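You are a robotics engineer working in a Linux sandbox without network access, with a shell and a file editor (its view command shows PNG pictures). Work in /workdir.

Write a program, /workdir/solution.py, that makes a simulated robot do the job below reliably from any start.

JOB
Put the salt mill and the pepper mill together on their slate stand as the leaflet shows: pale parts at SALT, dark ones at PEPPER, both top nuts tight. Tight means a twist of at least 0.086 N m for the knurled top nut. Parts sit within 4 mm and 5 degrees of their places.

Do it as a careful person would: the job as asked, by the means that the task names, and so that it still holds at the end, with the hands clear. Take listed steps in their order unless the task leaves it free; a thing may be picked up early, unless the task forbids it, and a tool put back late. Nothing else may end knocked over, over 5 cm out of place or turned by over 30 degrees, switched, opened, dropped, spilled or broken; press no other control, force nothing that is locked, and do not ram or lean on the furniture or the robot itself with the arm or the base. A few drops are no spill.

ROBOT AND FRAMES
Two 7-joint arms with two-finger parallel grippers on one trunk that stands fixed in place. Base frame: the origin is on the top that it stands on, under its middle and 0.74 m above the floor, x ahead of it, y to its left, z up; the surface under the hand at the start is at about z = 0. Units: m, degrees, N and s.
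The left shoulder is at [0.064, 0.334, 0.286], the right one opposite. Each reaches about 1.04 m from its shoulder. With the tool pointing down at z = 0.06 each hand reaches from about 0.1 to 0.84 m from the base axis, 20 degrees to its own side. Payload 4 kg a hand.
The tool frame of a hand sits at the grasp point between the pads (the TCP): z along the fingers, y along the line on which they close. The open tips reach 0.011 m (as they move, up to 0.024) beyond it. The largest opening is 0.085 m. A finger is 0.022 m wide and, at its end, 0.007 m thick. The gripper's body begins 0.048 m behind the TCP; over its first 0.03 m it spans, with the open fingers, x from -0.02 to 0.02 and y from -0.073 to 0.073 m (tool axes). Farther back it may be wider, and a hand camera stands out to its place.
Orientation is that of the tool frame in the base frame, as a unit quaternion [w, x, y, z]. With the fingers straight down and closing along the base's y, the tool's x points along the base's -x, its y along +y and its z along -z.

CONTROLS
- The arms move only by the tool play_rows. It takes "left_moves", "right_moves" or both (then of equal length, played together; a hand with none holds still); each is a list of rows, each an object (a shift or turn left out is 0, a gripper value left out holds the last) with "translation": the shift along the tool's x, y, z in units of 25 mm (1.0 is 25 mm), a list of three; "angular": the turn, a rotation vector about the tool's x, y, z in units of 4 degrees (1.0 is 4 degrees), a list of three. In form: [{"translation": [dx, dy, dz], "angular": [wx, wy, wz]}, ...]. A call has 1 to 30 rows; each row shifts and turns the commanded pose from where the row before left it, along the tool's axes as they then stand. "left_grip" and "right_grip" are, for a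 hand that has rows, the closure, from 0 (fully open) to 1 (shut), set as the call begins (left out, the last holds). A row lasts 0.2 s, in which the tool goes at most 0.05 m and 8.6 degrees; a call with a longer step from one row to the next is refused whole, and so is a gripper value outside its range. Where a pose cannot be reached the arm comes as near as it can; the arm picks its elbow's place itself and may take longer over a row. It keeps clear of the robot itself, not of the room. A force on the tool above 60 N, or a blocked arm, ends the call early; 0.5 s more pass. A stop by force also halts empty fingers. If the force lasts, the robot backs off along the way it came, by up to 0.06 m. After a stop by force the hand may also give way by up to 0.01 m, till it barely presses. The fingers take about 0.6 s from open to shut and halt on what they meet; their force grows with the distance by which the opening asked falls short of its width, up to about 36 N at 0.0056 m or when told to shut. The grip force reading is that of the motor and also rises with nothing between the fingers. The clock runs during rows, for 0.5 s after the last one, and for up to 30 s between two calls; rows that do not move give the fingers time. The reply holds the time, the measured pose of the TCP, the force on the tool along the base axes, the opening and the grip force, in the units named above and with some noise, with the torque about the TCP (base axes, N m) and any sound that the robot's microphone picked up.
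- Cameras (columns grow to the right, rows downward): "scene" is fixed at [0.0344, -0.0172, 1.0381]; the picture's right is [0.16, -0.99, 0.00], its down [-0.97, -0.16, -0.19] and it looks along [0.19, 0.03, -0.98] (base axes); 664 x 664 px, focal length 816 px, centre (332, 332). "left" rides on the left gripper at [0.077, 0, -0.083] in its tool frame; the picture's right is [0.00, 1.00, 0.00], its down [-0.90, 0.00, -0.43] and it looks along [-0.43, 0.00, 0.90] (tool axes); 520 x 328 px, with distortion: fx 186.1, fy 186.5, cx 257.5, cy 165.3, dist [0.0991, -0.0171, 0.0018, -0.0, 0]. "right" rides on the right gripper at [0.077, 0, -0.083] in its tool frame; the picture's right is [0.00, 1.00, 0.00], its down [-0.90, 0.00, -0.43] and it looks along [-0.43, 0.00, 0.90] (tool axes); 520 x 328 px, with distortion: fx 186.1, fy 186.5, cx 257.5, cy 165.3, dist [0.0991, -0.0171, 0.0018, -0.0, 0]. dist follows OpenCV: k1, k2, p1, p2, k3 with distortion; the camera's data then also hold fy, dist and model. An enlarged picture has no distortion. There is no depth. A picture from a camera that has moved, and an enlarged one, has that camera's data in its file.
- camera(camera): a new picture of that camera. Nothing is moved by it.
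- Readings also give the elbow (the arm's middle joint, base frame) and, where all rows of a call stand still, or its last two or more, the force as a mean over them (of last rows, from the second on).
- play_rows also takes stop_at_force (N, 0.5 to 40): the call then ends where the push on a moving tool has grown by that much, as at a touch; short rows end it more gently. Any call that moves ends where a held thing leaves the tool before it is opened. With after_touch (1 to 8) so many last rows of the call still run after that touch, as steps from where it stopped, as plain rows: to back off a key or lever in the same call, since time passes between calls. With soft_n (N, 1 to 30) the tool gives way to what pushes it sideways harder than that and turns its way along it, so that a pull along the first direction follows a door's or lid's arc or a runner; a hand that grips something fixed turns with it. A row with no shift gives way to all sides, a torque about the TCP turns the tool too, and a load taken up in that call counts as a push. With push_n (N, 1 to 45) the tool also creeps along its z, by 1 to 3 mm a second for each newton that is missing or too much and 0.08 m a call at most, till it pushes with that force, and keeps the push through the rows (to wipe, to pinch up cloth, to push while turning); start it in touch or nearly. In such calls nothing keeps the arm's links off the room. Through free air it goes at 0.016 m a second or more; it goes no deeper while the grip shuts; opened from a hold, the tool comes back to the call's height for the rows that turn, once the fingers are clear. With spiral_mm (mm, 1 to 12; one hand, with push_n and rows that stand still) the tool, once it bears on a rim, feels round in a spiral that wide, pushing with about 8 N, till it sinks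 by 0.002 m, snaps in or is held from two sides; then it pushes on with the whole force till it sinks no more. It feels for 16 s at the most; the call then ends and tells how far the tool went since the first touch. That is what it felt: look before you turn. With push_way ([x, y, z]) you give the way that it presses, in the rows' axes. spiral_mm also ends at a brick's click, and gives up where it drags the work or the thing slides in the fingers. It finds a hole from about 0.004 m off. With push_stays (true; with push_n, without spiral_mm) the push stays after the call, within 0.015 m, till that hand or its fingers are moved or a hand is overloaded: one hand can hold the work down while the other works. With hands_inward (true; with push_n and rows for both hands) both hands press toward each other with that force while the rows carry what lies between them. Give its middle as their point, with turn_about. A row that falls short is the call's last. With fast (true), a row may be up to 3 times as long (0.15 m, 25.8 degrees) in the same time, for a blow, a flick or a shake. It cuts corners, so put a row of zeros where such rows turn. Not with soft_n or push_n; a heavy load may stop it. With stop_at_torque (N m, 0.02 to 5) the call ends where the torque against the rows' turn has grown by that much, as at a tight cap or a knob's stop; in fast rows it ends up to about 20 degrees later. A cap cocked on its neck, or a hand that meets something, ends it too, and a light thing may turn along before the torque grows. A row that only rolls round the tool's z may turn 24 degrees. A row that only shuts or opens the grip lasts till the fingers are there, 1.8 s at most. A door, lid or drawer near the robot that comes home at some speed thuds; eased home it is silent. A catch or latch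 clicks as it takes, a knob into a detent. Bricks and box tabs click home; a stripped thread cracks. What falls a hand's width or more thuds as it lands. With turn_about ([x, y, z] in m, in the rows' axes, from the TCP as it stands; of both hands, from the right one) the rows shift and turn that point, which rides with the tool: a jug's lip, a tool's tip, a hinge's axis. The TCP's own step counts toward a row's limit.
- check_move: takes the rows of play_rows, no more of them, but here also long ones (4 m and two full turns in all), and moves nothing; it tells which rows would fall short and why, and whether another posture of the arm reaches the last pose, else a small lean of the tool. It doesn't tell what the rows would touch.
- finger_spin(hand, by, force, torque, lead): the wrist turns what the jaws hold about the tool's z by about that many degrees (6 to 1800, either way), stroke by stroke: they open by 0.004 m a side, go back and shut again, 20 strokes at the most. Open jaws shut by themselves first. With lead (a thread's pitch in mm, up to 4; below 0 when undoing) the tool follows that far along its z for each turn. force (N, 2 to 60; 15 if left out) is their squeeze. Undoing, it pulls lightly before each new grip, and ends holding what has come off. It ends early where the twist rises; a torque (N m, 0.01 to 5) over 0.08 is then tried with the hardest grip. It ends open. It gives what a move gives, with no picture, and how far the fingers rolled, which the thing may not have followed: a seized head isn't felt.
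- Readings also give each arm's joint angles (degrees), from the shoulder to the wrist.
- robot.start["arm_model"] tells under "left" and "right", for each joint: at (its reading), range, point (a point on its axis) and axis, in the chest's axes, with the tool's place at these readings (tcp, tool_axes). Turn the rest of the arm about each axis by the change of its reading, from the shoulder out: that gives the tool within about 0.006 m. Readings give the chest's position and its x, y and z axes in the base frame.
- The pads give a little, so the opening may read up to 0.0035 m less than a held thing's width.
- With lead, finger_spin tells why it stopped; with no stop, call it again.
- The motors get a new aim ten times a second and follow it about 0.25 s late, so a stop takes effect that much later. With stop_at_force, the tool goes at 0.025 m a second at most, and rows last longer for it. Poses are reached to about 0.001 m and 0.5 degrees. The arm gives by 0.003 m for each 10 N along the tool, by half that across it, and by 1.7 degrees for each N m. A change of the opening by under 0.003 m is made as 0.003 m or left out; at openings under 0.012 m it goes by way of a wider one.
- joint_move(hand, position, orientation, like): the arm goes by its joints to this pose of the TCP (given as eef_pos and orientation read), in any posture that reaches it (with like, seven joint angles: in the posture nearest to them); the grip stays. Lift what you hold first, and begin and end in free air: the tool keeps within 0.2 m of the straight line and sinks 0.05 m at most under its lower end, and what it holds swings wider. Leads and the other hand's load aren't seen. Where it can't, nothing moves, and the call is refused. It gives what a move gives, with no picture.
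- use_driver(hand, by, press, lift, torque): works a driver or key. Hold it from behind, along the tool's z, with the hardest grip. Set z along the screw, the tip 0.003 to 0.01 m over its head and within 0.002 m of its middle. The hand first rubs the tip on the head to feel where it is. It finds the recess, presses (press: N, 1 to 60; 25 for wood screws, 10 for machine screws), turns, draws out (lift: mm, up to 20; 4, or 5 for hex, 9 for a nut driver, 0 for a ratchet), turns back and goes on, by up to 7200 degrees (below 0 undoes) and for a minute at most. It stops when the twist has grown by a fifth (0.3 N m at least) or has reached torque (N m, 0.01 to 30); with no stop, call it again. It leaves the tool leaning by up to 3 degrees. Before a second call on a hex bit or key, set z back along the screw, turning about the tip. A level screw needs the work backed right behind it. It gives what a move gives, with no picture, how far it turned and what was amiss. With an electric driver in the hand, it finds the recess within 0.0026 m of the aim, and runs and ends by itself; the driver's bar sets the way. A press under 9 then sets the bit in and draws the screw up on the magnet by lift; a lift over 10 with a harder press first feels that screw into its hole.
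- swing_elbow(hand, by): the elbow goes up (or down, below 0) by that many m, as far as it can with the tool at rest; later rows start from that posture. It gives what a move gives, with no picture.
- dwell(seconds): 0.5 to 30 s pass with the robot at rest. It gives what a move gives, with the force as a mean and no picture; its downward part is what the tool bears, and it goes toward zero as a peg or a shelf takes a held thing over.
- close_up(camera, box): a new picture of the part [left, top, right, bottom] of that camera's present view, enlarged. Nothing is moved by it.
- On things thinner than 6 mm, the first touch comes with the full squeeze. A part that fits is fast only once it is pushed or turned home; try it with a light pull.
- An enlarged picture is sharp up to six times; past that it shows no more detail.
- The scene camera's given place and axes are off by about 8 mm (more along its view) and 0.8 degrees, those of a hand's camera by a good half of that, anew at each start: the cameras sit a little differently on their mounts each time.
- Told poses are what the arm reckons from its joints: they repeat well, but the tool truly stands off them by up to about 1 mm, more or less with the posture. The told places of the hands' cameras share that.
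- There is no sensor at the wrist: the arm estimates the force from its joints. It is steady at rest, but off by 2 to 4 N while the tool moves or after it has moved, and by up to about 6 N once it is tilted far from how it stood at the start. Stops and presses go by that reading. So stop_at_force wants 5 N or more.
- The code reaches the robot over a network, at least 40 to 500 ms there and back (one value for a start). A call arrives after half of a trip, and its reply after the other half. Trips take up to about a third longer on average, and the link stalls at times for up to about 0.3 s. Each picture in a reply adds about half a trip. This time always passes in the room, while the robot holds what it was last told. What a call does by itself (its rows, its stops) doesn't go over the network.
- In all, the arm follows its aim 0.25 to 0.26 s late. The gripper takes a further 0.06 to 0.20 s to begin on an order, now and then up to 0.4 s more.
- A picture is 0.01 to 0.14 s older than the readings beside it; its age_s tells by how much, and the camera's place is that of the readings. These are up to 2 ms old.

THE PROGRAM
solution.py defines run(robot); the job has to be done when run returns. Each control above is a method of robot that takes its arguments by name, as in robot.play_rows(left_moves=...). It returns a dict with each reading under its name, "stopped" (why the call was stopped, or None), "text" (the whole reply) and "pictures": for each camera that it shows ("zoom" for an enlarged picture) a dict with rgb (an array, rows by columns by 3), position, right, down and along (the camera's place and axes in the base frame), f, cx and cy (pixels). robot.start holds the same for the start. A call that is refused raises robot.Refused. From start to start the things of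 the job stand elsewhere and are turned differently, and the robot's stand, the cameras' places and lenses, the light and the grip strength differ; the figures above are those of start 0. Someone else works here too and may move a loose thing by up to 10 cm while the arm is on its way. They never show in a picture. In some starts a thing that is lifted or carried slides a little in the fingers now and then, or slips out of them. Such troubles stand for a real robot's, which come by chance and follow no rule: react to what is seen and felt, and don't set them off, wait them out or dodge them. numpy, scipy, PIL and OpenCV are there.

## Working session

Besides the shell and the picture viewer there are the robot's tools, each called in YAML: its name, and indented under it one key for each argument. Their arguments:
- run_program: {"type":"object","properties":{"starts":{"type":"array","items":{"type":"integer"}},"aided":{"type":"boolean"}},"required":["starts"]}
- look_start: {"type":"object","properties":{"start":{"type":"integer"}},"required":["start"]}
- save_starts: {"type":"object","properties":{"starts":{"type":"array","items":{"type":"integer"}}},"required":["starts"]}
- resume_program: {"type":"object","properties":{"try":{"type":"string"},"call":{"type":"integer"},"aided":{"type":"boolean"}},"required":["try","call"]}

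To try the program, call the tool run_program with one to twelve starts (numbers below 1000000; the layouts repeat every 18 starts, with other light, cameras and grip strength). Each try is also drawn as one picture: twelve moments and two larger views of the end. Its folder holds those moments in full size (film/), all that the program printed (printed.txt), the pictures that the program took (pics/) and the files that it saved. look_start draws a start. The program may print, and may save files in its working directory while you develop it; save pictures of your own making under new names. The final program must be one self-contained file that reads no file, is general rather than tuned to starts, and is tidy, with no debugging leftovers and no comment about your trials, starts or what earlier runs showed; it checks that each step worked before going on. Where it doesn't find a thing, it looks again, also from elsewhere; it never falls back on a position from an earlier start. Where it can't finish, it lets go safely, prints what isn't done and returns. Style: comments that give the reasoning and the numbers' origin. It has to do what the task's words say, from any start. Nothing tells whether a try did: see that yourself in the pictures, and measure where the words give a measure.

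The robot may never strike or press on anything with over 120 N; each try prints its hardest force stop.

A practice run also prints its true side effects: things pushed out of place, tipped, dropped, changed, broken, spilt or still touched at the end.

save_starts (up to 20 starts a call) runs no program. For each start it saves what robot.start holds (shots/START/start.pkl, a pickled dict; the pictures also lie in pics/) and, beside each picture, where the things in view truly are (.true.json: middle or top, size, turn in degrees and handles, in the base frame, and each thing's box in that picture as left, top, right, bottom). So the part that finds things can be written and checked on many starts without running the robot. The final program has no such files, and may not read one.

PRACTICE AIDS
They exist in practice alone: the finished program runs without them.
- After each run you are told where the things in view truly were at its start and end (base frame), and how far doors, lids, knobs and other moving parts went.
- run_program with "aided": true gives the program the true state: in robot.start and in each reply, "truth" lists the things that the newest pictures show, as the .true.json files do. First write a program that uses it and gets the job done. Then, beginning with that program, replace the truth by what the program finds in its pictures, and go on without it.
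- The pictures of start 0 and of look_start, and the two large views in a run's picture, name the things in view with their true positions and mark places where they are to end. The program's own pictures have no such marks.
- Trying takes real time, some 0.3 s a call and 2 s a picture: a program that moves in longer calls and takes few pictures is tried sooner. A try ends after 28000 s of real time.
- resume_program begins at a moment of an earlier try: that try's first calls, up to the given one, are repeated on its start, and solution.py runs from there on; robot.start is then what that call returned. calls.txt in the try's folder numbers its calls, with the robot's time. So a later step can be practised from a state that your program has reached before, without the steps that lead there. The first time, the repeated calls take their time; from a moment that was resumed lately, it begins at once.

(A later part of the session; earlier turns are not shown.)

```bash
cd /workdir; cat dev/src/70_mover.py dev/src/80_survey.py
```

```text
# ---------------------------------------------------------------- moving among the things, and looking at them

class Thing:
    def __init__(self, shape, pose, shade=0.0):
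        self.shape, self.pose, self.shade = shape, pose, shade
        self.mill = None                # for a part: the mill in which it is seated

    def middle(self):
        return self.pose.at(self.shape.height / 2)

    def solids(self):
        return self.shape.solids(self.pose)


class Option:
    """A posture of one arm with the tool's pose in it, the number of that pose among those offered, and a cost."""

    def __init__(self, hand, q, pose, index, cost):
        self.hand, self.q, self.pose, self.index, self.cost = hand, q, pose, index, cost


class Mover(Body):
    """Takes the hands from place to place, clear of all that is known."""

    def __init__(self, robot):
        super().__init__(robot)
        self.things, self.bounds = [], []
        self.errors = {hand: np.zeros(6) for hand in HANDS}
        self.mounts = {hand: self.pose(hand).seeing(told_pose(robot.start["pictures"][hand])) for hand in HANDS}
        self.parked = set()

    def thing_solids(self, but=None):
        return [solid for thing in self.things if thing is not but for solid in thing.solids()]

    def space(self, hand, opening=None, held=None, hold=None, alone=False):
        """The room for one hand; `held` is a thing in it at the pose `hold`. `alone` leaves the other arm out."""
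        other = column(self.arms[OTHER[hand]]) if alone else self.solids(OTHER[hand])
        return Space(self.arms[hand], TRUNK + self.bounds + self.thing_solids(held) + other,
                     self.opening(hand) if opening is None else opening, held.shape.balls(hold) if hold else ())

    def options(self, hand, space, tcps, frames, costs=0.0, drop=0.0, below=None):
        """Ways to hold the tool at the poses and to go `drop` straight down from them (in the space `below`).

        Costs count like degrees of joint travel. The cheapest way comes first.
        """
        arm, below = self.arms[hand], below or space
        tcps, costs = np.broadcast_to(tcps, (len(frames), 3)), np.broadcast_to(costs, len(frames))
        room = space.way_room(tcps, frames, drop, below)
        fine = np.flatnonzero(room)
        if not len(fine):
            return []
        q, index = arm.inverse(tcps[fine], frames[fine], np.arange(-75, 76, 15))
        index, keep = fine[index], arm.slack(q) > 8
        q, index = q[keep], index[keep]
        slack, links = arm.slack(q), space.link_room(q)
        keep = links > 0.01
        if drop:
            depths = np.linspace(0, drop, int(drop / 0.03) + 2)[1:]
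            postures, free = below.follow(q, [tcps[index] - depth * UP for depth in depths], [frames[index]] * len(depths))
            keep, slack = keep & free, np.minimum(slack, arm.slack(postures[-1]))
        change = np.abs(q - self.joints(hand))
        cost = (costs[index] + change.max(1) / 2 + change.sum(1) / 6 + 3 * np.maximum(0, 30 - slack)
                + 6000 * np.maximum(0, 0.015 - room[index]) + 1500 * np.maximum(0, 0.04 - links))
        return [Option(hand, q[k], Pose(tcps[index[k]], frames[index[k]]), index[k], cost[k])
                for k in np.argsort(cost) if keep[k]]

    def travel(self, options, space, ceiling=np.inf):
        """Goes to the first of the options to which there is a way, and returns it."""
        for option in options[:3] + options[3::max(1, len(options) // 3)]:
            hand = option.hand
            path = space.route(self.joints(hand), option.q, ceiling)
            if path is None:
                continue
            self.parked.discard(hand)
            for q in path:
                start = self.joints(hand)
                # In short hops the robot's own way between two postures is the one that was checked here.
                count = int(np.abs(q - start).max() // 45) + 1
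                for i in range(1, count + 1):
                    self.step(hand, start + (q - start) * i / count, option.pose if q is path[-1] and i == count else None)
            return option
        raise NoWay("there is no free way")

    def step(self, hand, q, goal=None):
        start = self.joints(hand)
        between = start + np.linspace(0, 1, int(np.abs(q - start).max() / 2) + 2)[1:, None] * (q - start)
        poses = [Pose(*pose) for pose in zip(*self.arms[hand].forward(between)[:2])]
        try:
            stop = self.hop(hand, q, goal or poses[-1])
        except Trouble:
            stop = self.glide(hand, poses[:-1] + [goal or poses[-1]])       # refused: rows along the same way
        if stop:
            raise Trouble(stop)

    def carry(self, hand, space, goals, drop=0.0, below=None):
        """Takes a load to one of the tool poses, from which it can go `drop` down. Returns the number of that pose.

        It goes the direct way and no higher than it must, as one carries anything that could fall.
        """
        start, (tcps, frames), below = self.aim[hand], stacked(goals), below or space
        room = space.way_room(tcps, frames, drop, below)
        costs = np.degrees(length(turn_between(start.frame, frames))) + 6000 * np.maximum(0, 0.015 - room)
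        for index in [index for index in np.argsort(costs) if room[index]][:14]:
            way = self.low_way(space, start, goals[index])
            if way is None:
                continue
            onward = way + steps(goals[index], goals[index].raised(-drop), 0.03)
            postures, free = space.follow(self.joints(hand)[None], *stacked(onward))
            if free[0] and space.arm.slack(postures[len(way) - 1:, 0]).min() > 15:
                stop = self.glide(hand, way, rest=1)
                if stop:
                    raise Trouble(stop)
                return index
        ceiling = max(start.origin[2], tcps[:, 2].max()) + 0.15
        return self.travel(self.options(hand, space, tcps, frames, 0.0, drop, below), space, ceiling).index

    @staticmethod
    def low_way(space, start, goal):
        line = [start] + steps(start, goal, 0.02)
        (tcps, frames), lowest = stacked(line), min(start.origin[2], goal.origin[2])
        wanted = min(0.02, space.hand_room(tcps[[0, -1]], frames[[0, -1]]).min() - 0.001)
        tcps[1:-1, 2], tight = lowest, np.ones(len(line), bool)
        while True:
            tight[tight] = space.hand_room(tcps[tight], frames[tight]) < wanted
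            if not tight.any():
                break
            tcps[tight, 2] += 0.015
            if tcps[:, 2].max() > 0.4:
                return None
        # The hand is up one step before an obstacle, and climbs by 3 cm a step.
        apart = np.abs(np.arange(len(line)) - np.arange(len(line))[:, None])
        heights = (tcps[:, 2] - 0.03 * np.maximum(apart - 1, 0)).max(1)
        corners = [start] + [pose.raised(height - pose.origin[2]) for pose, height in zip(line, heights)] + [goal]
        way = [pose for a, b in zip(corners, corners[1:]) for pose in steps(a, b, 0.022)]
        return way if space.hand_room(*stacked(way)).min() > min(wanted, 0.008) - 0.002 else None

    def park(self, hand):
        """High in front of its own shoulder, out of the other hand's way."""
        if hand not in self.parked:
            side, space = np.sign(self.arms[hand].shoulder[1]), self.space(hand)
            places = np.repeat([[0.38, side * y, 0.4] for y in (0.4, 0.34, 0.28)], 12, 0)
            frames = tool_frame(np.tile(np.arange(0, 360, 30.0), 3))
            self.travel(self.options(hand, space, places, frames, np.repeat([0, 60, 120], 12)), space)
            self.parked.add(hand)

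    def face(self, hand, target, distances, yaws, leans, costs=0.0, aside=0.0):
        """Brings the hand's camera to look at the target; the arguments list the poses to choose from."""
        distances, yaws, leans = (a.ravel() for a in np.broadcast_arrays(distances, yaws, leans))
        frames, mount, space = tool_frame(yaws, leans), self.mounts[hand], self.space(hand)
        # The target lies 8 degrees above the picture's middle, away from the fingers, and at the slope `aside`.
        sight = mount.frame @ unit([aside, -0.14, 1])
        tcps = target - distances[:, None] * (frames @ sight) - frames @ mount.origin
        rays = target - np.arange(0.045, 0.17, 0.01)[:, None] * (frames @ sight)[:, None]
        hidden = gap(TRUNK + self.thing_solids() + space.column, rays, 0.012) < 0
        return self.travel(self.options(hand, space, tcps, frames, np.ravel(costs) + 150 * hidden), space)

    def look(self, hand, target, radius):
        """An enlarged view, from where the hand is, of what lies within `radius` of the target."""
        lens, mount = self.robot.start["pictures"][hand], self.mounts[hand]
        size = np.array(lens["rgb"].shape[1::-1])
        seen = mounted(self.pose(hand).carrying(mount), self.errors[hand]).local(target)
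        slope = seen[:2] / max(seen[2], 0.02)
        square, (k1, k2) = min(slope @ slope, 3.0), lens["dist"][:2]
        middle = np.array([lens["cx"], lens["cy"]]) + lens["f"] * slope * (1 + k1 * square + k2 * square ** 2)
        half = size / 2 * np.clip(2 * lens["f"] * radius * (1 + square / 2) / max(seen[2], 0.02) / size[1], 1 / 6, 1)
        middle = np.clip(middle, half, size - half)
        try:
            picture = self.robot.close_up(camera=hand, box=[*(middle - half), *(middle + half)])["pictures"]["zoom"]
        except self.robot.Refused as why:
            raise Trouble(f"close_up was refused: {why}")
        # The camera's place is reckoned from the TCP's, so that what is seen and what is commanded err alike.
        frame = told_pose(picture).frame
        told = Pose(self.pose(hand).origin + frame @ mount.frame.T @ mount.origin, frame)
        return View(picture, told, self.errors[hand], target).behind(TRUNK + self.solids("left") + self.solids("right"))


# ---------------------------------------------------------------- finding the things

# Share of a contour that must have an edge under it. A thing that is there gives 0.55 to 0.95, clutter up to 0.45.
MATCH = 0.5


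def box(low, high):
    low, high = np.array(low, float), np.array(high, float)
    return Solid((low + high) / 2, (high - low) / 2)


def spun(yaws):
    return [Pose(np.zeros(3)).spun(yaw) for yaw in yaws]


class Surveyor(Mover):
    """Finds the stand, the leaflet and the parts, and learns how the cameras sit on the hands."""

    def __init__(self, robot):
        super().__init__(robot)
        self.stand = self.block = self.leaflet = self.sides = None
        self.stands = {}            # the stand's pose as each arm reckons it; they differ by about a millimetre
        self.strays = []            # places where something only looked like a part, with that part's shape
        self.rounds = 0

    def parts(self, shape=None):
        return [thing for thing in self.things if thing.shape in (PARTS if shape is None else [shape])]

    def loose(self, shape=None):
        return [part for part in self.parts(shape) if part.mill is None]

    def screened(self, views, but=None):
        solids = [solid for part in self.parts() if part is not but for solid in part.solids()]
        return [view.behind(solids) for view in views]

    def fence(self, unknown=False):
        """Keeps the arms out of all space that is not known to be free."""
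        right, left = self.sides or (-0.3, 0.3)
        # Beside the parts there may be low things of other jobs; further out and ahead, walls.
        self.bounds = [box((-1, left, -1), (2, 2, 0.04)), box((-1, -2, -1), (2, right, 0.04)), box((0.66, -2, -1), (2, 2, 2)),
                       box((-1, max(0.46, left + 0.015), -1), (2, 2, 2)), box((-1, -2, -1), (2, min(-0.51, right - 0.05), 2))]
        if unknown:
            self.bounds.append(box((-1, -2, -1), (2, 2, 0.16)))         # no loose part is taller
        if self.leaflet is None:
            self.bounds.append(box((0.45, -2, -1), (2, 2, 0.3)))
        else:
            # A slab behind its leaning face, 5 cm too wide on either side; more leaflets may stand in line with it.
            face = self.leaflet.pose.carrying(Pose(np.zeros(3), turn([0, np.radians(20), 0])))
            self.bounds += [Solid(face.place([0.05, 0, 0.142]), (0.05, 0.26, 0.142), face.frame),
                            box((face.origin[0] - 0.02, -2, -1), (2, right - 0.04, 0.3))]

    def overview(self):
        """Views from above that cover the table in front of the robot, from other sides and wider at each call."""
        views = {hand: [] for hand in HANDS}
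        yaws, leans, distances = (a.ravel() for a in np.meshgrid(np.arange(0, 360, 30.0), [-12, 0, 15], [0.39, 0.45]))
        for hand, side in zip(HANDS, (1, -1)):
            self.park(OTHER[hand])
            for x, y in ((0.43, 0.3), (0.24, 0.3), (0.05, 0.3), (0.05, 0.1), (0.24, 0.1), (0.43, 0.1)):
                target = np.array([x, side * y, 0.02])
                costs = np.abs(wrap(yaws - azimuth(target) - 135 * self.rounds)) / 1.5 + np.abs(leans + 5) + 600 * distances
                with contextlib.suppress(NoWay):
                    self.face(hand, target, distances, yaws, leans, costs)
                    views[hand].append(self.look(hand, target, 0.19 if self.rounds else 0.16))
        self.rounds += 1
        return views

    def views_of(self, target, radius):
        """Close views of a place from three sides, by the hand that is at work or else by the nearer one."""
        yaws, leans, distances = (a.ravel() for a in np.meshgrid(np.arange(0, 360, 20.0), [-10, 8, 25], [0.2, 0.25, 0.32]))
        views = []
        for hand in sorted(HANDS, key=lambda hand: length(self.arms[hand].shoulder - target) + 0.2 * (hand in self.parked)):
            costs = 2.5 * (25 - leans) + 800 * distances
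            with contextlib.suppress(NoWay):
                while len(views) < 3:
                    self.park(OTHER[hand])
                    yaw = yaws[self.face(hand, target, distances, yaws, leans, costs).index]
                    costs = costs + 4 * np.maximum(0, 75 - np.abs(wrap(yaws - yaw)))
                    views.append(self.look(hand, target, radius))
        return views

    def survey(self):
        """Looks the whole table over, and brings what is known of it up to date."""
        for hand in HANDS:
            self.park(hand)
        self.fence(unknown=True)
        try:
            tiles = self.overview()
            views = tiles["left"] + tiles["right"]
            moved = self.stand is None or not self.still_there(views, self.stand)
            if moved:
                self.find_stand(views)
                for hand in HANDS[::-1]:
                    tiles[hand, "stand"] = self.learn_camera(hand, [], [(180, 0, 0.33, 0.6), (90, -10, 0.33, -0.6),
                                                                        (0, -30, 0.33, 0.6), (-90, 10, 0.34, -0.6)], 0.02)
                    for view in tiles[hand]:
                        view.camera = mounted(view.told, self.errors[hand])
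                    views += tiles[hand, "stand"]
            self.find_fixtures(views)
            self.find_standing_parts(views)
        finally:
            self.fence()
        self.find_other_parts(views)
        for hand in HANDS if moved else ():
            self.learn_camera(hand, tiles[hand, "stand"], [(-135, 20, 0.22, 0), (135, 25, 0.22, 0), (45, -25, 0.2, 0),
                                                           (-45, 0, 0.2, 0)], 0.004)

    def still_there(self, views, thing):
        pose, match, share = fit(self.screened(views, thing), thing.shape, thing.pose, on_table(0.003))
        note("still", thing.shape.name, match, share)
        return share < 0.3 or match > 0.4

    def find_stand(self, views):
        spots, found = grid((0.1, -0.3), (0.5, 0.3), 0.005), []
        # One view at a time, since the cameras' errors, not yet known, set the views a centimetre apart.
        for view in views:
            for _, pose in scan([view], STAND, spots, 0.005, spun(range(0, 360, 4)), 1):
                pose, match, share = fit([view], STAND, pose, anywhere(0.01) + twists(4 * UP))
                found.append((match * share, Pose(pose.origin * [1, 1, 0], pose.frame)))
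        if not found or best_first(found)[0][0] < 0.4:
            raise Trouble("the stand was not found")
        if self.stand is None:
            self.stand = Thing(STAND, best_first(found)[0][1])
            self.things.append(self.stand)
        self.place_stand(best_first(found)[0][1])

    def place_stand(self, pose):
        for part in self.parts():
            if part.mill:
                part.pose = pose.carrying(self.stand.pose.seeing(part.pose))
        self.stand.pose = pose

    def learn_camera(self, hand, views, poses, doubt):
        """Adds views of the stand from (yaw, lean, distance, sideways slope), and calibrates the camera on them all."""
        views, target = list(views), self.stand.pose.at(0.03)
        yaws, leans = np.meshgrid([0, 15, -15, 30, -30], [0, 12, -12, 25])
        self.park(OTHER[hand])
        for yaw, lean, distance, aside in poses:
            with contextlib.suppress(NoWay):
                self.face(hand, target, distance, yaw + yaws, lean + leans, 2 * np.abs(yaws) + 3 * np.abs(leans), aside)
                views.append(self.look(hand, target, 0.075))
        error, pose, count = calibrate(self.screened(views), self.stand.pose, self.errors[hand], doubt)
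        note("camera", hand, count, len(views), error[:3] * 1e3, np.degrees(error[3:]), pose.origin * 1e3)
        if count < 3:
            raise Trouble("too few views of the stand agree")
        self.errors[hand], self.stands[hand] = error, pose
        self.place_stand(Pose(pose.origin * [1, 1, 0], pose.frame))
        for view in views:
            view.camera = mounted(view.told, error)
        return views

    def find_fixtures(self, views):
        """The leaflet and the spindle block, which the hands must keep off."""
        for name, shape, spots, yaws in (("leaflet", LEAFLET, grid((0.35, -0.3), (0.7, 0.3), 0.005), np.arange(-24, 25, 1.5)),
                                         ("block", BLOCK, grid((0.05, -0.35), (0.55, 0.35), 0.005), range(0, 180, 5))):
            thing = getattr(self, name)
            if thing is None or not self.still_there(views, thing):
                for _, pose in scan(views, shape, spots, 0.005, spun(yaws), 1):
                    pose, match, _ = fit(views, shape, pose, on_table(0.006) + twists(3 * UP))
                    note(name, pose.origin * 1e3, azimuth(pose.frame[:, 0]), match)
                    if match > MATCH:
                        setattr(self, name, Thing(shape, pose))
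        self.things = [thing for thing in (self.stand, self.block) if thing] + self.parts()

    def spots(self, shape, reach, step):
        """Where a part of that shape could be, within `reach` to either side of the stand: heights of its support."""
        spots = grid((-0.06, self.stand.pose.origin[1] - reach), (0.66, self.stand.pose.origin[1] + reach), step)
        free = gap(TRUNK[:1] + [solid for arm in self.arms.values() for solid in column(arm)], spots[:, None], 0.0) > 0
        for slab in filter(None, (self.stand, self.block)):
            spots[(np.abs(slab.pose.local(spots)) < slab.shape.size)[:, :2].all(1), 2] = slab.shape.height
        if self.leaflet:
            behind, aside, _ = self.leaflet.pose.local(spots).T
            free &= (behind < 0) | (np.abs(aside) > LEAFLET.radius)
        for part in self.loose():
            free &= length((spots - part.middle())[:, :2]) > min(part.shape.radius, 0.02) + 0.004
        shafts = []
        for mill, socket in SOCKETS.items():
            foot = self.stand.pose.place(socket)
            free &= length((spots - foot)[:, :2]) > 0.02
            if sum(part.mill == mill for part in self.parts()) == PARTS.index(shape):
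                shafts += [foot + height * UP for height in np.arange(shape.seat, 0.04 if shape is SPINDLE else TIP, step)]
        return np.vstack([spots[free], *shafts])

    def add_part(self, views, shape, pose):
        part = Thing(shape, levelled(shape, pose), shade(views, shape, pose))
        self.things.append(part)
        right, left = self.sides or self.stand.pose.origin[1] + np.array([-0.25, 0.25])
        self.sides = min(right, part.middle()[1] - 0.06), max(left, part.middle()[1] + 0.06)

    def find_standing_parts(self, views):
        """Forgets the parts that have gone from their places, and adds those that plainly stand on the table."""
        for part in [part for part in self.loose() if not self.still_there(views, part)]:
            self.things.remove(part)
        # Large parts come first, since their rims and holes could pass for the small ones.
        for shape in (BARREL, HEAD, SPINDLE, RING, PLATE, NUT) if self.rounds == 1 else ():
            clear, spots = self.screened(views), self.spots(shape, 0.345, 0.003)
            for _, pose in scan(clear, shape, spots[spots[:, 2] == 0], 0.003, spun([0]), 2):
                pose, match, _ = fit(clear, shape, pose, on_table(0.004))
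                note("found", shape.name, pose.origin * 1e3, match)
                if match > MATCH:
                    self.add_part(clear, shape, pose)

    def find_other_parts(self, views):
        """Parts that have been moved or have fallen may lie any way, so each likely place is looked at closely."""
        for shape in (BARREL, HEAD, SPINDLE, RING, PLATE, NUT):
            if len(self.parts(shape)) == 2:
                continue
            step = np.clip(shape.extent / 4, 0.004, 0.006)
            spots = self.spots(shape, 0.55, step)
            for place in [place for stray, place in self.strays if stray is shape]:
                spots = spots[length((spots - place)[:, :2]) > 0.012]
            likely = self.unclaimed(shape, likely_poses(self.screened(views), shape, spots, step, 3))
            # Of two that look alike, the one nearer the stand is likelier to belong to this job.
            likely = best_first((match - 0.4 * abs(pose.origin[1] - self.stand.pose.origin[1]), pose) for match, pose in likely)
            tried = []
            for match, pose in likely:
                middle = pose.at(shape.height / 2)
                if len(self.parts(shape)) < 2 and len(tried) < 4 and all(length(middle - place) > 0.025 for place in tried):
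                    note("likely", shape.name, middle * 1e3, angle_between(pose.axis, UP), match)
                    tried.append(middle)
                    if not self.inspect(shape, pose):
                        self.strays.append((shape, middle))
            self.fence()

    def unclaimed(self, shape, likely):
        """Leaves out the poses that are only a second reading of a part that is known already."""
        solids = [solid for part in self.loose() for solid in part.solids()]
        return [(match, pose) for match, pose in likely if gap(solids, pose.at(shape.height / 2)[None, None], 0.006)[0] > 0]

    def inspect(self, shape, pose):
        """Looks closely at where a part is thought to be; if one is there, in whatever pose, it is added to the things."""
        middle, guess = pose.at(shape.height / 2), Thing(shape, pose)
        self.things.append(guess)
        try:
            views = self.screened(self.views_of(middle, shape.extent + 0.02), guess)
        finally:
            self.things.remove(guess)
        spots = self.spots(shape, 0.55, 0.003)
        likely = self.unclaimed(shape, likely_poses(views, shape, spots[length((spots - middle)[:, :2]) < 0.018], 0.003, 1))
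        expected, match, _ = fit(views, shape, pose, anywhere(0.004) + tipped(pose, 4), shape.height / 2)
        note("inspect", shape.name, (expected.origin - pose.origin) * 1e3, match,
             [(round(angle_between(p.axis, UP)), round(float(m), 2)) for m, p in likely[:5]])
        match, pose = best_first(likely + [(match + 0.02, expected)])[0]
        if match > MATCH:
            self.add_part(views, shape, pose)
        return match > MATCH


def levelled(shape, pose):
    """The same place in a frame whose y is level; a part that stands within 2 degrees of upright counts as upright."""
    axis = pose.axis if angle_between(pose.axis, UP) > 2 else UP
    if shape is RING and axis[2] < 0:           # it is the same either way up
        axis = -axis
    return Pose(pose.at(shape.height / 2) - shape.height / 2 * axis, frame_about(axis))
```

```bash
cd /workdir; cat dev/src/85_grasp.py dev/src/90_job.py
```

```text
# ---------------------------------------------------------------- taking parts up and putting them down

HOVER = 0.06                # the hand stops this far above a grasp, where its camera sees the part between the fingers
SPINS = np.arange(0, 360, 15.0)
# How high a part's underside is held before it goes down: over the shaft's tip, and for those with a narrow hole
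# high enough for the camera to see that tip past them.
ABOVE = {SPINDLE: 0.08, RING: TIP + 0.026, BARREL: TIP + 0.026, PLATE: TIP + 0.05, HEAD: TIP + 0.07, NUT: TIP + 0.035}
# Tilts at which a part may be put down on the way to being upright. From those under 90 it settles upright by itself.
RESTS = {SPINDLE: (0,), RING: (0,), BARREL: (0, 90), PLATE: (0, 70, 90), HEAD: (0, 45, 70, 90), NUT: (0, 90)}


def hold_for(shape, grip, slant, limits):
    """The part's pose in the tool frame, with the tool at `slant` to its axis; None if the pads cannot hold it so.

    Of the pads, 22 by 37 mm, as much as possible lies on the band `grip`. `limits` are pairs of a direction in the
    part's frame and how far that way from the part's origin the pads may reach.
    """
    frame, middle, band = tool_frame(0, slant), grip[:2].mean(), np.linspace(grip[0], grip[1], 11)[:, None]
    aside, deep = (a.ravel() for a in np.meshgrid(np.arange(-9, 9.1, 0.5) / 1000, np.arange(-2, 22.1, 0.5) / 1000))
    across, along = aside + (band - middle) * frame[2, 0], deep - (band - middle) * frame[2, 2]
    margin = np.minimum(np.minimum(along, 0.037 - along), 0.011 - np.abs(across))
    quality = np.clip(margin / 0.005, 0, 1).mean(0) - 2 * np.abs(deep - 0.016) - 2 * np.abs(aside)
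    fine = margin.max(0) > 0.0035
    for way, room in limits:
        x, _, z = way @ frame
        fine &= middle * way[2] + 0.011 * abs(x) - aside * x + deep * z <= room + 1e-6
    if not fine.any():
        return None
    best = np.argmax(quality + 9 * fine)
    return Pose(middle * UP - frame @ [aside[best], 0, fingertip(shape.width(grip)) - deep[best]], frame).inverse()


def holding(poses, hold):
    """The tool's poses that put the part at these."""
    return [pose.carrying(hold.inverse()) for pose in poses]


class Grasp:
    """How a part is to be taken, and where to: `rest` is None for its seat, else its tilt on the table."""

    def __init__(self, hand, part, grip, slant, hold, spins, rest):
        self.hand, self.part, self.slant, self.hold, self.spins, self.rest = hand, part, slant, hold, spins, rest
        self.width = part.shape.width(grip)
        self.opening = min(self.width + 0.024, FULL_OPENING)

    def tools(self):
        return holding([self.part.pose.spun(spin) for spin in self.spins], self.hold)


class Handler(Surveyor):
    """Picks parts up, and puts them down where and how the next grasp needs them."""

    def __init__(self, robot):
        super().__init__(robot)
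        self.grasp = None           # set while a hand is down at a part or holds it
        self.way_out = 0.0          # the height to which that hand must rise before it may move aside

    def seat(self, hand, shape, mill):
        stand = self.stands[hand] if hand else self.stand.pose
        return Pose(stand.place(SOCKETS[mill] + shape.seat * UP), stand.frame)

    def shaft_of(self, part):
        """The mill on whose socket or shaft the part sits, at whatever height; else None."""
        for mill in SOCKETS:
            if part.pose.axis[2] > 0.8 and length((part.pose.origin - self.seat(None, part.shape, mill).origin)[:2]) < 0.014:
                return mill
        return None

    def lift_for(self, part):
        return max(0.04, ABOVE[part.shape] - part.pose.origin[2]) if self.shaft_of(part) else 0.04

    def grasps(self, hand, part, rest):
        """The grasps that keep the pads off the table here and off what lies under the part at its next place."""
        shape, pose, tilt = part.shape, part.pose, angle_between(part.pose.axis, UP)
        slants = [0] if shape is NUT and rest is None else range(-150, 151, 5 if tilt > 20 or shape is RING else 10)
        for slant in sorted(slants, key=lambda slant: (abs(slant) - tilt) ** 2 + (abs(slant) - (rest or 0)) ** 2):
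            frames = np.array([pose.spun(spin).frame for spin in SPINS]) @ tool_frame(0, slant)
            fine = (np.abs(frames[:, 2, 1]) < 0.08) & (frames[:, 2, 2] < min(-0.35, frames[:, 2, 2].min() + 0.1))
            if not fine.any() or abs(abs(slant) - (rest or 0)) > (90 if rest is None else 65):
                continue
            # A part that has to be turned over is taken near its middle, where its weight does not twist it.
            for grip in shape.grips[::1 if tilt < 45 else -1]:
                limits = [(-pose.spun(spin).frame[2], pose.origin[2] - shape.lowest(pose) - 0.0025) for spin in SPINS[fine]]
                if rest is None:
                    limits.append((-UP, -grip[2]))
                else:                       # on the table it may be let go 4 mm early
                    resting = shape.resting(rest).spun(180 * (slant > 0))
                    limits.append((-resting.frame[2], resting.origin[2] + 0.002))
                hold = hold_for(shape, grip, slant, limits)
                if hold:
                    yield Grasp(hand, part, grip, slant, hold, SPINS[fine], rest)

    def spaces(self, grasp, alone=False):
        """The room for the hand with the part in it, and for the hand by itself."""
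        return (self.space(grasp.hand, grasp.opening, grasp.part, grasp.hold, alone),
                self.space(grasp.hand, grasp.opening, grasp.part, None, alone))

    def over_seat(self, grasp, mill, spins=SPINS):
        """The tool's poses above the part's seat, and how far it has to go down from them."""
        shape = grasp.part.shape
        drop = ABOVE[shape] - shape.seat
        return holding([self.seat(grasp.hand, shape, mill).raised(drop).spun(spin) for spin in spins], grasp.hold), drop

    def over_table(self, grasp):
        """The same for free places on the table, near where the part is."""
        part, (right, left) = grasp.part, self.sides
        spots = grid((0.15, right + 0.08), (0.45, left - 0.08), 0.02)
        room = np.minimum(gap(TRUNK + self.bounds + self.thing_solids(part), spots[:, None] + 0.01 * UP, 0.0), 0.1)
        costs, poses = length(spots - part.middle()) - 8 * room, []
        for _ in range(3):
            spot = spots[np.argmin(costs)]
            costs = costs + 0.5 * (length(spots - spot) < 0.07)
            spot = spot + self.stands[grasp.hand].origin[2] * UP
            poses += [part.shape.resting(grasp.rest, yaw).spun(180 * (grasp.slant > 0)).moved(spot) for yaw in SPINS[::2]]
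        tools = holding(poses, grasp.hold)
        pads = min(tools[0].place([x, 0, fingertip(grasp.width)])[2] for x in (-0.011, 0.011))
        return [tool.raised(HOVER + max(0, 0.002 - pads)) for tool in tools], HOVER

    def plan(self, part, mill):
        """A grasp that takes the part to its seat; failing that, one that leaves it lying better on the table."""
        tilt, drop = angle_between(part.pose.axis, UP), max(HOVER, self.lift_for(part))
        for rest in (None, *(rest for rest in RESTS[part.shape] if rest == 0 or rest < tilt - 25)):
            for hand in sorted(HANDS, key=lambda hand: length(self.arms[hand].shoulder - part.middle())):
                for grasp in self.grasps(hand, part, rest):
                    tcps, frames = stacked(grasp.tools())
                    if self.options(hand, self.space(hand, grasp.opening, alone=True), tcps + drop * UP, frames, 0.0, drop):
                        goals, down = self.over_seat(grasp, mill) if rest is None else self.over_table(grasp)
                        loaded, empty = self.spaces(grasp, alone=True)
                        if self.options(hand, loaded, *stacked(goals), 0.0, down, empty):
                            return grasp
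        raise NoWay(f"the {part.shape.name} cannot be reached")

    def close_on(self, grasp):
        """Goes over the part, looks where exactly it lies now, goes down and shuts the fingers."""
        hand, part, shape, drop = grasp.hand, grasp.part, grasp.part.shape, max(HOVER, self.lift_for(grasp.part))
        self.park(OTHER[hand])
        self.grip(hand, grasp.opening)
        space, (tcps, frames) = self.space(hand), stacked(grasp.tools())
        index = self.travel(self.options(hand, space, tcps + drop * UP, frames, 0.0, drop), space).index
        views = self.screened([self.look(hand, part.middle(), shape.extent + 0.014)], part)
        # One view tells no heights; a part that stands on the table has the table's.
        standing = part.pose.axis[2] > 0.999 and abs(part.pose.origin[2]) < 0.004
        pose = part.pose.raised(self.stands[hand].origin[2] - part.pose.origin[2]) if standing else part.pose
        freedoms = on_table(0.008) + ([] if abs(pose.axis[2]) > 0.95 else twists(8 * UP))
        pose, match, share = fit(views, shape, pose, freedoms, shape.height / 2)
        note("pick", shape.name, hand, grasp.slant, grasp.rest, (pose.origin - part.pose.origin) * 1e3, match, share)
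        if match < MATCH - 0.05:
            raise Trouble(f"the {shape.name} is no longer where it was")
        part.pose = pose
        tool = grasp.tools()[index]
        self.line(hand, tool.raised(drop))
        self.grasp, self.way_out = grasp, tool.origin[2] + drop
        self.line(hand, tool, 0.008, stop_at_force=12, rest=1)
        if length(self.pose(hand).origin - tool.origin) > 0.003:
            raise Trouble(f"the fingers met something on the way down to the {shape.name}")
        self.grip(hand, 0)
        # The fingers bring the part to their middle.
        hold = self.pose(hand).seeing(pose.spun(grasp.spins[index]))
        grasp.hold = Pose(hold.origin - (hold.local(np.zeros(3))[2] * hold.axis[1] + hold.origin[1]) * np.array([0, 1, 0]), hold.frame)
        note("  grip", self.opening(hand) * 1e3, grasp.width * 1e3, (self.pose(hand).origin - tool.origin) * 1e3)
        self.check_grip(grasp)

    def check_grip(self, grasp):
        # The pads give by up to 3.5 mm.
        if not max(grasp.width - 0.005, 0.003) < self.opening(grasp.hand) < grasp.width + 0.004:
            raise Trouble(f"the {grasp.part.shape.name} is not in the fingers")

    def pick(self, grasp):
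        self.close_on(grasp)
        lift = self.lift_for(grasp.part)
        self.way_out = self.aim[grasp.hand].origin[2] + lift
        stop = self.line(grasp.hand, self.aim[grasp.hand].raised(lift), 0.008)
        if stop:
            raise Trouble(stop)
        self.check_grip(grasp)

    def bring(self, grasp, goals, drop=0.0):
        """Carries the part to one of the tool's poses; returns the number of that one."""
        self.way_out, (loaded, empty) = 0.0, self.spaces(grasp)
        index = self.carry(grasp.hand, loaded, goals, drop, empty)
        grasp.part.pose = self.pose(grasp.hand).carrying(grasp.hold)
        self.way_out = self.aim[grasp.hand].origin[2]
        self.check_grip(grasp)
        return index

    def set_down(self, grasp):
        goals, drop = self.over_table(grasp)
        goal = goals[self.bring(grasp, goals, drop)]
        self.line(grasp.hand, goal.raised(0.012 - drop), 0.008, stop_at_force=8) \
            or self.line(grasp.hand, goal.raised(-drop), 0.002, stop_at_force=6, rest=1)
        self.release(grasp)

    def release(self, grasp):
        """Opens the fingers and rises. The part is then no longer among the things until it has been seen again."""
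        grasp.part.pose = self.pose(grasp.hand).carrying(grasp.hold)
        self.grip(grasp.hand, grasp.opening)
        self.rise(grasp.hand)
        self.things.remove(grasp.part)
        self.grasp = None

    def rise(self, hand):
        aim = self.aim[hand]
        if self.way_out > aim.origin[2] + 0.002:
            return self.line(hand, aim.raised(self.way_out - aim.origin[2]), 0.012)
        return None

    def let_go(self):
        """After trouble: whatever the hand still holds goes gently onto the table, and the hand goes up."""
        grasp = self.grasp
        if grasp is None:
            return
        hand = grasp.hand
        if grasp.width / 2 < self.opening(hand) < grasp.opening - 0.006:
            with contextlib.suppress(Trouble):
                self.rise(hand)
                for grasp.rest in (0, 90):
                    with contextlib.suppress(NoWay):
                        return self.set_down(grasp)
            if self.opening(hand) > grasp.width / 2:
                # No free place can be reached: straight down, until the part or the fingers touch.
                self.way_out = max(self.way_out, self.aim[hand].origin[2])
                self.line(hand, self.aim[hand].raised(-self.aim[hand].origin[2]), 0.003, stop_at_force=6)
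        self.release(grasp)


# ---------------------------------------------------------------- the job

# Sideways offsets with which a part is offered again when it has met a rim; the holes forgive about a millimetre.
OFFSETS = np.vstack([np.zeros(3), 0.001 * heading(np.array([0, 180, 60, 240, 120, 300.0])),
                     0.002 * heading(np.array([0, 180, 90, 270, 45, 225, 135, 315.0]))])
THREAD = 0.0056             # the nut rests this far above its seat on the shaft's tip, before it is turned
PITCH = 1.0                 # mm a turn
TORQUE = 0.2                # well over the 0.086 N m asked for, since the twist is only read to about 0.1 N m


class Assembler(Handler):
    """Puts the parts on the stand, one after the other."""

    def square_foot(self, grasp, mill):
        """Learns how the spindle's square foot is turned in the hand; the other hand looks at it from the side."""
        viewer, part, scores = OTHER[grasp.hand], grasp.part, []
        self.bring(grasp, [goal.raised(0.07) for goal in self.over_seat(grasp, mill)[0]])
        yaws, leans, distances = (a.ravel() for a in np.meshgrid(np.arange(0, 360, 10.0), [70, 60, 50], [0.17, 0.21]))
        costs = 4 * (70 - leans) + 800 * distances
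        with contextlib.suppress(NoWay):
            while len(scores) < 3:
                yaw = yaws[self.face(viewer, part.pose.at(0.008), distances, yaws, leans, costs).index]
                costs = costs + 8 * np.maximum(0, 25 - np.abs(wrap(yaws - yaw, 90)))
                view = self.look(viewer, part.pose.at(0.015), 0.025)
                pose, match, _ = fit([view], SPINDLE, part.pose, anywhere(0.006))
                scores.append(foot_scores(view, pose))
                note("  foot", yaw, (pose.origin - part.pose.origin) * 1e3, match, scores[-1].argmax(), scores[-1].max())
        self.park(viewer)
        if not scores:
            raise Trouble("the spindle's foot could not be seen")
        grasp.hold = grasp.hold.spun(np.argmax(np.sum(scores, 0)))

    def check_hold(self, grasp):
        """Looks how the part lies in the fingers now, since it may have slid on the way."""
        shape, tool = grasp.part.shape, self.pose(grasp.hand)
        pose, across = tool.carrying(grasp.hold), tool.frame[:, 1]
        views = [self.look(grasp.hand, pose.at(shape.height / 2), shape.extent + 0.014)]
        pivot, ahead = pose.local(tool.origin)[2], np.cross(across, pose.axis)
        # One view can hardly tell a slide along the axis from one toward the camera, so it takes clear signs of one.
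        firm = fit(views, shape, pose, shifts(0.003 * ahead, 0.001 * across) + twists(3 * across, ahead), pivot)
        slid = fit(views, shape, pose, shifts(0.008 * ahead, 0.001 * across, 0.01 * pose.axis)
                   + twists(15 * across, 2 * ahead), pivot, 8000)
        seen, match, _ = slid if slid[1] > firm[1] + 0.06 else firm
        note("  held", *[x for p, m, _ in (firm, slid) for x in (tool.frame.T @ (p.origin - pose.origin) * 1e3,
             np.degrees(turn_between(pose.frame, p.frame)) @ tool.frame[:, :2], m)])
        if match < MATCH - 0.05:
            raise Trouble(f"the {shape.name} lies askew in the fingers")
        grasp.hold, grasp.part.pose = tool.seeing(seen), seen

    def sight(self, grasp, mill):
        """Where the part must enter and where it is to sit, seen from the same place as the part itself."""
        hand, shape = grasp.hand, grasp.part.shape
        seat = self.seat(hand, shape, mill)
        if shape is SPINDLE:
            views = [self.look(hand, seat.origin, 0.045).behind(grasp.part.solids())]
            stand, match, _ = fit(views, STAND, self.stands[hand], on_table(0.003))
            note("  socket", (stand.origin - self.stands[hand].origin) * 1e3, match)
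            if match < MATCH - 0.1:
                raise Trouble("the socket is not where it was")
            seat = seat.moved(stand.origin - self.stands[hand].origin)
        if shape in (SPINDLE, RING, BARREL):
            return seat.origin, seat
        # The spindle has some play in its socket, which leaves its tip up to 2 mm off the middle.
        spindle = self.seat(hand, SPINDLE, mill)
        stack = {part.shape: part for part in self.parts() if part.mill == mill}
        views = self.screened([self.look(hand, spindle.at(SPINDLE.height - 0.008), 0.016)], stack[SPINDLE])
        seen, match, _ = fit(views, SPINDLE, spindle, on_table(0.004))
        barrel = self.stand.pose.local(stack[BARREL].pose.at(BARREL.height)) - SOCKETS[mill]
        note("  tip", (seen.origin - spindle.origin) * 1e3, match, barrel * 1e3)
        entry = seat.origin + (seen.origin - spindle.origin) * (match > MATCH - 0.1)
        return entry, Pose(seat.place(barrel * [1, 1, 0]) if shape is PLATE else entry, seat.frame)

    def lower(self, grasp, entry, seat):
        """Lowers the part until it bears; returns whether that is on its seat."""
        hand, ahead = grasp.hand, self.pose(grasp.hand).frame[:, 1]
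        offsets = OFFSETS @ turn(np.radians(azimuth(ahead) + 90) * UP).T        # first along the line of sight

        def tools(heights, offset):
            # Once it is on the shaft, the part goes over from the tip's place to the middle of its seat.
            shares = np.interp(seat.origin[2] + heights, [TIP - 0.04, TIP - 0.012], [0, 1])
            return holding([seat.moved(share * (entry - seat.origin) * [1, 1, 0] + offset + height * UP)
                            for share, height in zip(shares, heights)], grasp.hold)

        height = (0.036 if grasp.part.shape is SPINDLE else TIP) + 0.008 - seat.origin[2]
        stop = (self.line(hand, tools(np.array([ABOVE[grasp.part.shape] - seat.origin[2]]), 0)[0])
                or self.line(hand, tools(np.array([height]), 0)[0], 0.01))
        if stop:
            raise Trouble(stop)
        for offset in offsets:
            way = tools(np.arange(height, -0.003, -0.0025), offset)
            self.glide(hand, way[:1], rest=1)
            stop = self.glide(hand, way[1:], stop_at_force=7)
            self.check_grip(grasp)
            left = self.pose(hand).carrying(grasp.hold).origin[2] - seat.origin[2]
            note("  down", offset[:2] * 1e3, left * 1e3, self.force(hand), stop and stop[-40:])
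            if left < 0.002:
                return True
            height = left + 0.003
            self.glide(hand, tools(np.array([height]), offset))
        return False

    def put_on(self, grasp, mill):
        shape = grasp.part.shape
        for _ in range(3):
            spins = SPINS
            if shape is SPINDLE:
                self.square_foot(grasp, mill)
                spins = SPINS[::6]
            spin = spins[self.bring(grasp, *self.over_seat(grasp, mill, spins))]
            self.check_hold(grasp)
            entry, seat = self.sight(grasp, mill)
            if self.lower(grasp, entry, seat.spun(spin).raised(THREAD * (shape is NUT))):
                return
            self.rise(grasp.hand)
        raise Trouble(f"the {shape.name} does not go onto its seat")

    def tighten(self, grasp):
        """Runs the nut down its thread. Returns whether the twist rose, and rose again at once on a second try."""
        hand, nut = grasp.hand, self.pose(grasp.hand).carrying(grasp.hold)
        tool = self.pose(hand)
        centre, lowest = nut.at(nut.local(tool.origin)[2]), self.stands[hand].origin[2] + NUT.seat + 0.0025 + fingertip(grasp.width)
        grasp.opening, twists_felt = grasp.width + 0.016, 0
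        for _ in range(7):
            stop = self.call(hand, "finger_spin", hand=hand, by=900, force=15, torque=TORQUE, lead=PITCH)
            tool = self.pose(hand)
            note("  spin", stop, self.now.get("fingers rolled"), (tool.origin - centre) * 1e3, (tool.origin[2] - lowest) * 1e3)
            if stop and "twist" not in stop:
                raise Trouble(stop)
            twists_felt = twists_felt + 1 if stop and abs(self.now["fingers rolled"]) < 45 else int(bool(stop))
            if twists_felt == 2:
                return True
            # The tool wanders by a millimetre or two in the strokes, so it is set over the nut again.
            self.line(hand, Pose([*centre[:2], max(tool.origin[2], lowest)], tool_frame(azimuth(tool.frame[:, 0]))))
        return False

    def is_home(self, part, mill):
        # Somewhat inside the 4 mm and 5 degrees asked for, as they are only measured to about 1 mm and 1 degree.
        off = part.pose.origin - self.seat(None, part.shape, mill).origin
        note("  home?", off * 1e3, angle_between(part.pose.axis, UP))
        return length(off) < 0.0033 and angle_between(part.pose.axis, UP) < (8 if part.shape is NUT else 4.2)

    def choose(self, shape, mill, attempt):
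        """The loose part that is to go into this mill."""
        parts = self.loose(shape)
        if shape in SHADED:
            # Pale parts are at least 1.6 times as bright as the table, dark ones darker than it.
            parts.sort(key=lambda part: part.shade, reverse=mill == "salt")
            if len(self.parts(shape)) < 2:
                parts = [part for part in parts if (part.shade > 0.15) == (mill == "salt")]
            parts = parts[:1]
        if not parts:
            raise Trouble(f"no {shape.name} was found")
        socket = self.seat(None, shape, mill).origin
        parts.sort(key=lambda part: (self.shaft_of(part) != mill, -(part.middle() - self.stand.pose.origin) @ (socket - self.stand.pose.origin)))
        return parts[0 if self.shaft_of(parts[0]) == mill else attempt // 2 % len(parts)]

    def fit_part(self, shape, mill):
        """Goes on until a part of that shape is seen to sit in the mill, looking round again after any trouble."""
        tight, troubles = shape is not NUT, 0
        for _ in range(12):
            try:
                part = self.choose(shape, mill, troubles)
                if tight and self.shaft_of(part) == mill and self.is_home(part, mill):
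                    part.mill = mill
                    return
                grasp = self.plan(part, mill)
                if shape is NUT and self.shaft_of(part) == mill and part.pose.origin[2] < NUT.seat + THREAD - 0.0015:
                    self.close_on(grasp)        # it has taken the thread, and would pull the spindle up with it
                else:
                    self.pick(grasp)
                    if grasp.rest is None:
                        self.put_on(grasp, mill)
                if grasp.rest is not None:
                    self.set_down(grasp)
                else:
                    if shape is NUT:
                        tight = self.tighten(grasp)
                    self.release(grasp)
                    if shape is NUT:
                        part.pose = self.seat(None, NUT, mill)
                if not self.inspect(shape, part.pose):
                    raise Trouble(f"the {shape.name} is not where it was put")
            except Trouble as why:
                print(f"{mill} mill, {shape.name}: {why}; looking again")
                troubles += 1
                self.look_round()
        raise Trouble(f"the {shape.name} could not be fitted")

    def look_round(self):
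        for tries_left in (2, 1, 0):
            try:
                self.let_go()
                return self.survey()
            except Trouble as why:
                note("survey failed", why)
                if not tries_left:
                    raise

    def assemble(self):
        for hand in HANDS:
            self.line(hand, self.aim[hand].raised(max(0, 0.37 - self.aim[hand].origin[2])), 0.03)
        self.fence()
        self.look_round()
        for shape in PARTS:
            for mill in SOCKETS:
                self.fit_part(shape, mill)

    def undone(self):
        return [f"{shape.name} of the {mill} mill" for shape in PARTS for mill in SOCKETS
                if all(part.mill != mill for part in self.parts(shape))]

    def finish(self):
        for step in (self.let_go, lambda: self.park("left"), lambda: self.park("right")):
            with contextlib.suppress(Trouble):
                step()


def run(robot):
    job = Assembler(robot)
    try:
        job.assemble()
    except Trouble as why:
        print(f"Stopped: {why}.")
    job.finish()
    undone = job.undone()
    print("Not done: " + ", ".join(undone) + "." if undone else "Both mills are put together, with their top nuts tight.")
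```

```bash
cd /workdir; cat dev/fake.py dev/f2.py dev/aid.py dev/d0.py dev/pr.sh dev/ov.py dev/mont.py
```

```text
"kinematic stand-in for planning tests"
from sol import *
import pickle,json,glob
class Fake:
    class Refused(Exception): pass
    def __init__(s,n):
        s.start=pickle.load(open(f'/workdir/shots/{n}/start.pkl','rb'))
        s.start['truth']=[t for f in glob.glob(f'/workdir/shots/{n}/pics/*.true.json') for t in json.load(open(f))['things']]
        s.now={k:v for k,v in s.start.items() if k not in('pictures','arm_model')}; s.A={h:Arm(s.start,h) for h in HANDS}; s.calls=0; s.aim={}
        for h in HANDS:
            w,x,y,z=s.now[h+'_orientation']; s.aim[h]=Pose(s.now[h+'_eef_pos'],Rotation.from_quat([x,y,z,w]).as_matrix())
    def put(s,h,q,P):
        q,m=s.A[h].track(q,P.origin,P.frame,5); q=q[0]
        if m[0]>0.002 or s.A[h].slack(q)<0: print('FAKE miss',m,q.round())
        x,y,z,w=Rotation.from_matrix(P.frame).as_quat(); s.aim[h]=P
        s.now={**s.now,h+'_joint angles':list(q),h+'_eef_pos':list(P.origin),h+'_orientation':[w,x,y,z]}
    def joint_move(s,hand,position,orientation,like):
        w,x,y,z=orientation; s.calls+=1; d=np.abs(np.array(like)-s.now[hand+'_joint angles']).max()
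        s.put(hand,np.array(like),Pose(position,Rotation.from_quat([x,y,z,w]).as_matrix())); s.now['clock']+=max(2,d/20); return s.now
    def play_rows(s,**k):
        s.calls+=1
        for h in HANDS:
            for r in k.get(h+'_moves',[]):
                t,a=np.array(r.get('translation',[0,0,0]))*.025,np.array(r.get('angular',[0,0,0]))*4
                assert length(t)<=0.05 and (length(a)<=8.6 or length(a[:2])<1e-6 and abs(a[2])<=24),(t,a)
                s.put(h,np.array(s.now[h+'_joint angles']),s.aim[h].carrying(Pose(t,turn(np.radians(a))))); s.now['clock']+=.2
            if h+'_grip' in k: s.now={**s.now,h+'_opening':0.085*(1-k[h+'_grip'])}
        return s.now
    def close_up(s,camera,box):
        c=dict(s.start['pictures'][camera]); c['rgb']=c['rgb'][:40,:60]; return {'pictures':{'zoom':c}}
from fake import *
import time,sys,os
os.chdir('/tmp'); src=open('/workdir/solution.py').read()
for n in map(int,sys.argv[1:]):
    g={}; out=[]; g['print']=lambda *a:out.append(' '.join(map(str,a))); exec(src,g)
    r=Fake(n); t=time.time(); g['run'](r); print(n,r.calls,round(r.now['clock']),round(time.time()-t),out)
import pickle,time
np.set_printoptions(precision=2,suppress=True,linewidth=200)
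SH={'spindle':SPINDLE,'ring':RING,'barrel':BARREL,'plate':PLATE,'head':HEAD,'nut':NUT}
def from_truth(s,truth):
    T={(t['name'],tuple(t['centre'])):t for t in truth}; s.things=[]; s.bounds=[Solid((0.2,0.46+0.1,0.5),(1,0.1,1))]
    for t in T.values():
        c=np.array(t['centre']); n=t['name']; R=turn([0,0,np.radians(t['yaw']+90)])
        if n=='leaflet':
            R=R@turn([0,np.radians(20),0]); s.bounds.append(Solid(c+[-0.048,0,0]+R[:,0]*0.05,(0.05,1,0.142),R)); continue
        if 'slate' in n: th=s.stand=Thing(STAND,Pose(c*[1,1,0],R))
        elif 'block' in n: th=s.block=Thing(BLOCK,Pose(c*[1,1,0],R))
        else:
            sh=SH[n.split()[-1]]; a=UP
            if t['tilt']>5: a=turn(np.radians(t['tilt'])*heading(np.array(t.get('az',20)+90.)))@UP
            th=Thing(sh,Pose(c-a*sh.height/2 if t['tilt']>5 else c*[1,1,0],frame_about(a)))
        th.name=n; s.things.append(th)
def keep(s):
    s.shots=[]; look=s.look
    def look2(hand,target,radius):
        got=[]; r0=s.robot
        class R:
            def __getattr__(_,k): return getattr(r0,k)
            def close_up(_,**k): got.append(r0.close_up(**k)); return got[0]
        s.robot=R()
        try: v=look(hand,target,radius)
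        finally: s.robot=r0
        s.shots.append(dict(tag=getattr(s,'tag',''),hand=hand,pic=got[0]['pictures']['zoom'],now={k:x for k,x in s.now.items() if k not in('pictures','arm_model','truth')},told=(v.told.origin,v.told.frame),screen=v.screen.astype('float16'),truth=got[0].get('truth'),target=target,err=s.errors[hand]))
        return v
    s.look=look2
from sol import *
import pickle,ov,json,glob
from o1 import overlay
np.set_printoptions(precision=2,suppress=True,linewidth=200)
SH={'spindle':SPINDLE,'ring':RING,'barrel':BARREL,'plate':PLATE,'head':HEAD,'nut':NUT}
def shots(run):
    return pickle.load(open(glob.glob(f'/workdir/runs/{run}/shots.pkl')[0],'rb'))
def view(d,err=None):
    v=View(d['pic'],Pose(*d['told']),d['err'] if err is None else err,d['target']); v.screen=d['screen'].astype('float32'); v.hand=d['hand']; v.tag=d['tag']; v.rgb=d['pic']['rgb']; return v
def truth(n):
    T={(t['name'],tuple(t['centre'])):t for f in glob.glob(f'/workdir/shots/{n%18}/pics/*.true.json') for t in json.load(open(f))['things']}
    return list(T.values())
if __name__=='__main__':
    S=shots('016_start0'); V=[view(d) for d in S if d['tag']=='over']
    print([v.size for v in V],[round(v.scale(d['target'])) for v,d in zip(V,S)])
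    ims=[]
    for v in V:
        im=(255*(v.rgb/255.)**0.7).astype('uint8'); im[np.isfinite(v.screen)]//=2; ims.append(im)
    ov.save('m',ims,3)
grep -vE '^(left|right)_|^ri|^le$' runs/$1*/printed.txt | sed 's/the commanded pose now lies.*tool got//; s/the force on the tool changed by as much as was asked/TOUCH/; s/stopped in row//' | cut -c1-${2:-170}
from base import *
def circ(c,r,n=40):
    a=np.linspace(0,2*np.pi,n+1); return np.array(c)+r*np.stack([np.cos(a),np.sin(a),0*a],1)
def boxl(lo,hi):
    out=[]
    for z in (lo[2],hi[2]): out.append([[lo[0],lo[1],z],[hi[0],lo[1],z],[hi[0],hi[1],z],[lo[0],hi[1],z],[lo[0],lo[1],z]])
    for x in (lo[0],hi[0]):
        for y in (lo[1],hi[1]): out.append([[x,y,lo[2]],[x,y,hi[2]]])
    return out
def draw(c,lines,s=3,crop=None,gamma=0.7,col=(0,255,0)):
    im=cv2.resize((255*(c['rgb']/255.)**gamma).astype('uint8'),None,fx=s,fy=s,interpolation=cv2.INTER_CUBIC)
    for l in lines:
        l=np.array(l,float); l=np.concatenate([np.linspace(a,b,6) for a,b in zip(l[:-1],l[1:])])
        if ((l-c['position'])@c['along']).min()<0.02: continue
        cv2.polylines(im,[np.round(((project(c,l)+0.5)*s-0.5)*8).astype('int32')],False,col,1,cv2.LINE_AA,3)
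    if crop is not None:
        u=project(c,[crop[0]])[0]*s; im=cv2.getRectSubPix(im,(crop[1],crop[1]),(float(u[0]),float(u[1])))
    return im
def save(n,ims,cols=3):
    h=max(i.shape[0] for i in ims); w=max(i.shape[1] for i in ims)
    m=np.zeros((h*((len(ims)+cols-1)//cols),w*min(cols,len(ims)),3),'uint8')
    for k,i in enumerate(ims): m[h*(k//cols):h*(k//cols)+i.shape[0],w*(k%cols):w*(k%cols)+i.shape[1]]=i
    cv2.imwrite('/workdir/v/'+n+'.png',m[:,:,::-1])
def truefix(path):
    "scene camera corrected on the true boxes' middles"
    from scipy.optimize import least_squares
    c=load(path); T=[t for t in json.load(open(path[:-4]+'.true.json'))['things'] if t['size'][2]<0.02 and t['size'][0]<0.05]
    P=np.array([t['centre'] for t in T]); U=np.array([[(t['box'][0]+t['box'][2])/2,(t['box'][1]+t['box'][3])/2] for t in T])
    def mod(x):
        d=dict(c); d['position']=c['position']+x[:3]
        for k in('right','down','along'): d[k]=rv(x[3:])@c[k]
        return d
    r=least_squares(lambda x:np.r_[(project(mod(x),P)-U).ravel(),x[:3]/0.006*0.5,x[3:]/0.01*0.5],np.zeros(6),loss='soft_l1')
    return mod(r.x)
def ray(c,u):
    d=np.array(c['along'])+(u[0]-c['cx'])/c['f']*np.array(c['right'])+(u[1]-c['cy'])/c['f']*np.array(c['down']); return d
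def onplane(c,u,z=0):
    d=ray(c,u); return c['position']+d*(z-c['position'][2])/d[2]
import sys,glob
from PIL import Image,ImageDraw
import numpy as np
out,cols=sys.argv[1],int(sys.argv[2]); fs=sys.argv[3:]
gain=1.0; sc=1.0
while fs[0][:2] in('g=','s='):
    if fs[0][0]=='g': gain=float(fs[0][2:])
    else: sc=float(fs[0][2:])
    fs=fs[1:]
ims=[Image.open(f).convert('RGB') for f in fs]
ims=[i.resize((int(i.width*sc),int(i.height*sc)),Image.LANCZOS) for i in ims]
w=max(i.width for i in ims);h=max(i.height for i in ims)
m=Image.new('RGB',(w*cols,h*((len(ims)+cols-1)//cols)))
for k,(i,f) in enumerate(zip(ims,fs)):
    i=Image.fromarray(np.clip(np.array(i)*gain,0,255).astype('uint8'))
    ImageDraw.Draw(i).text((3,3),f.split('/')[-1][:-4],fill=(0,255,0))
    m.paste(i,(w*(k%cols),h*(k//cols)))
m.save(out)
```

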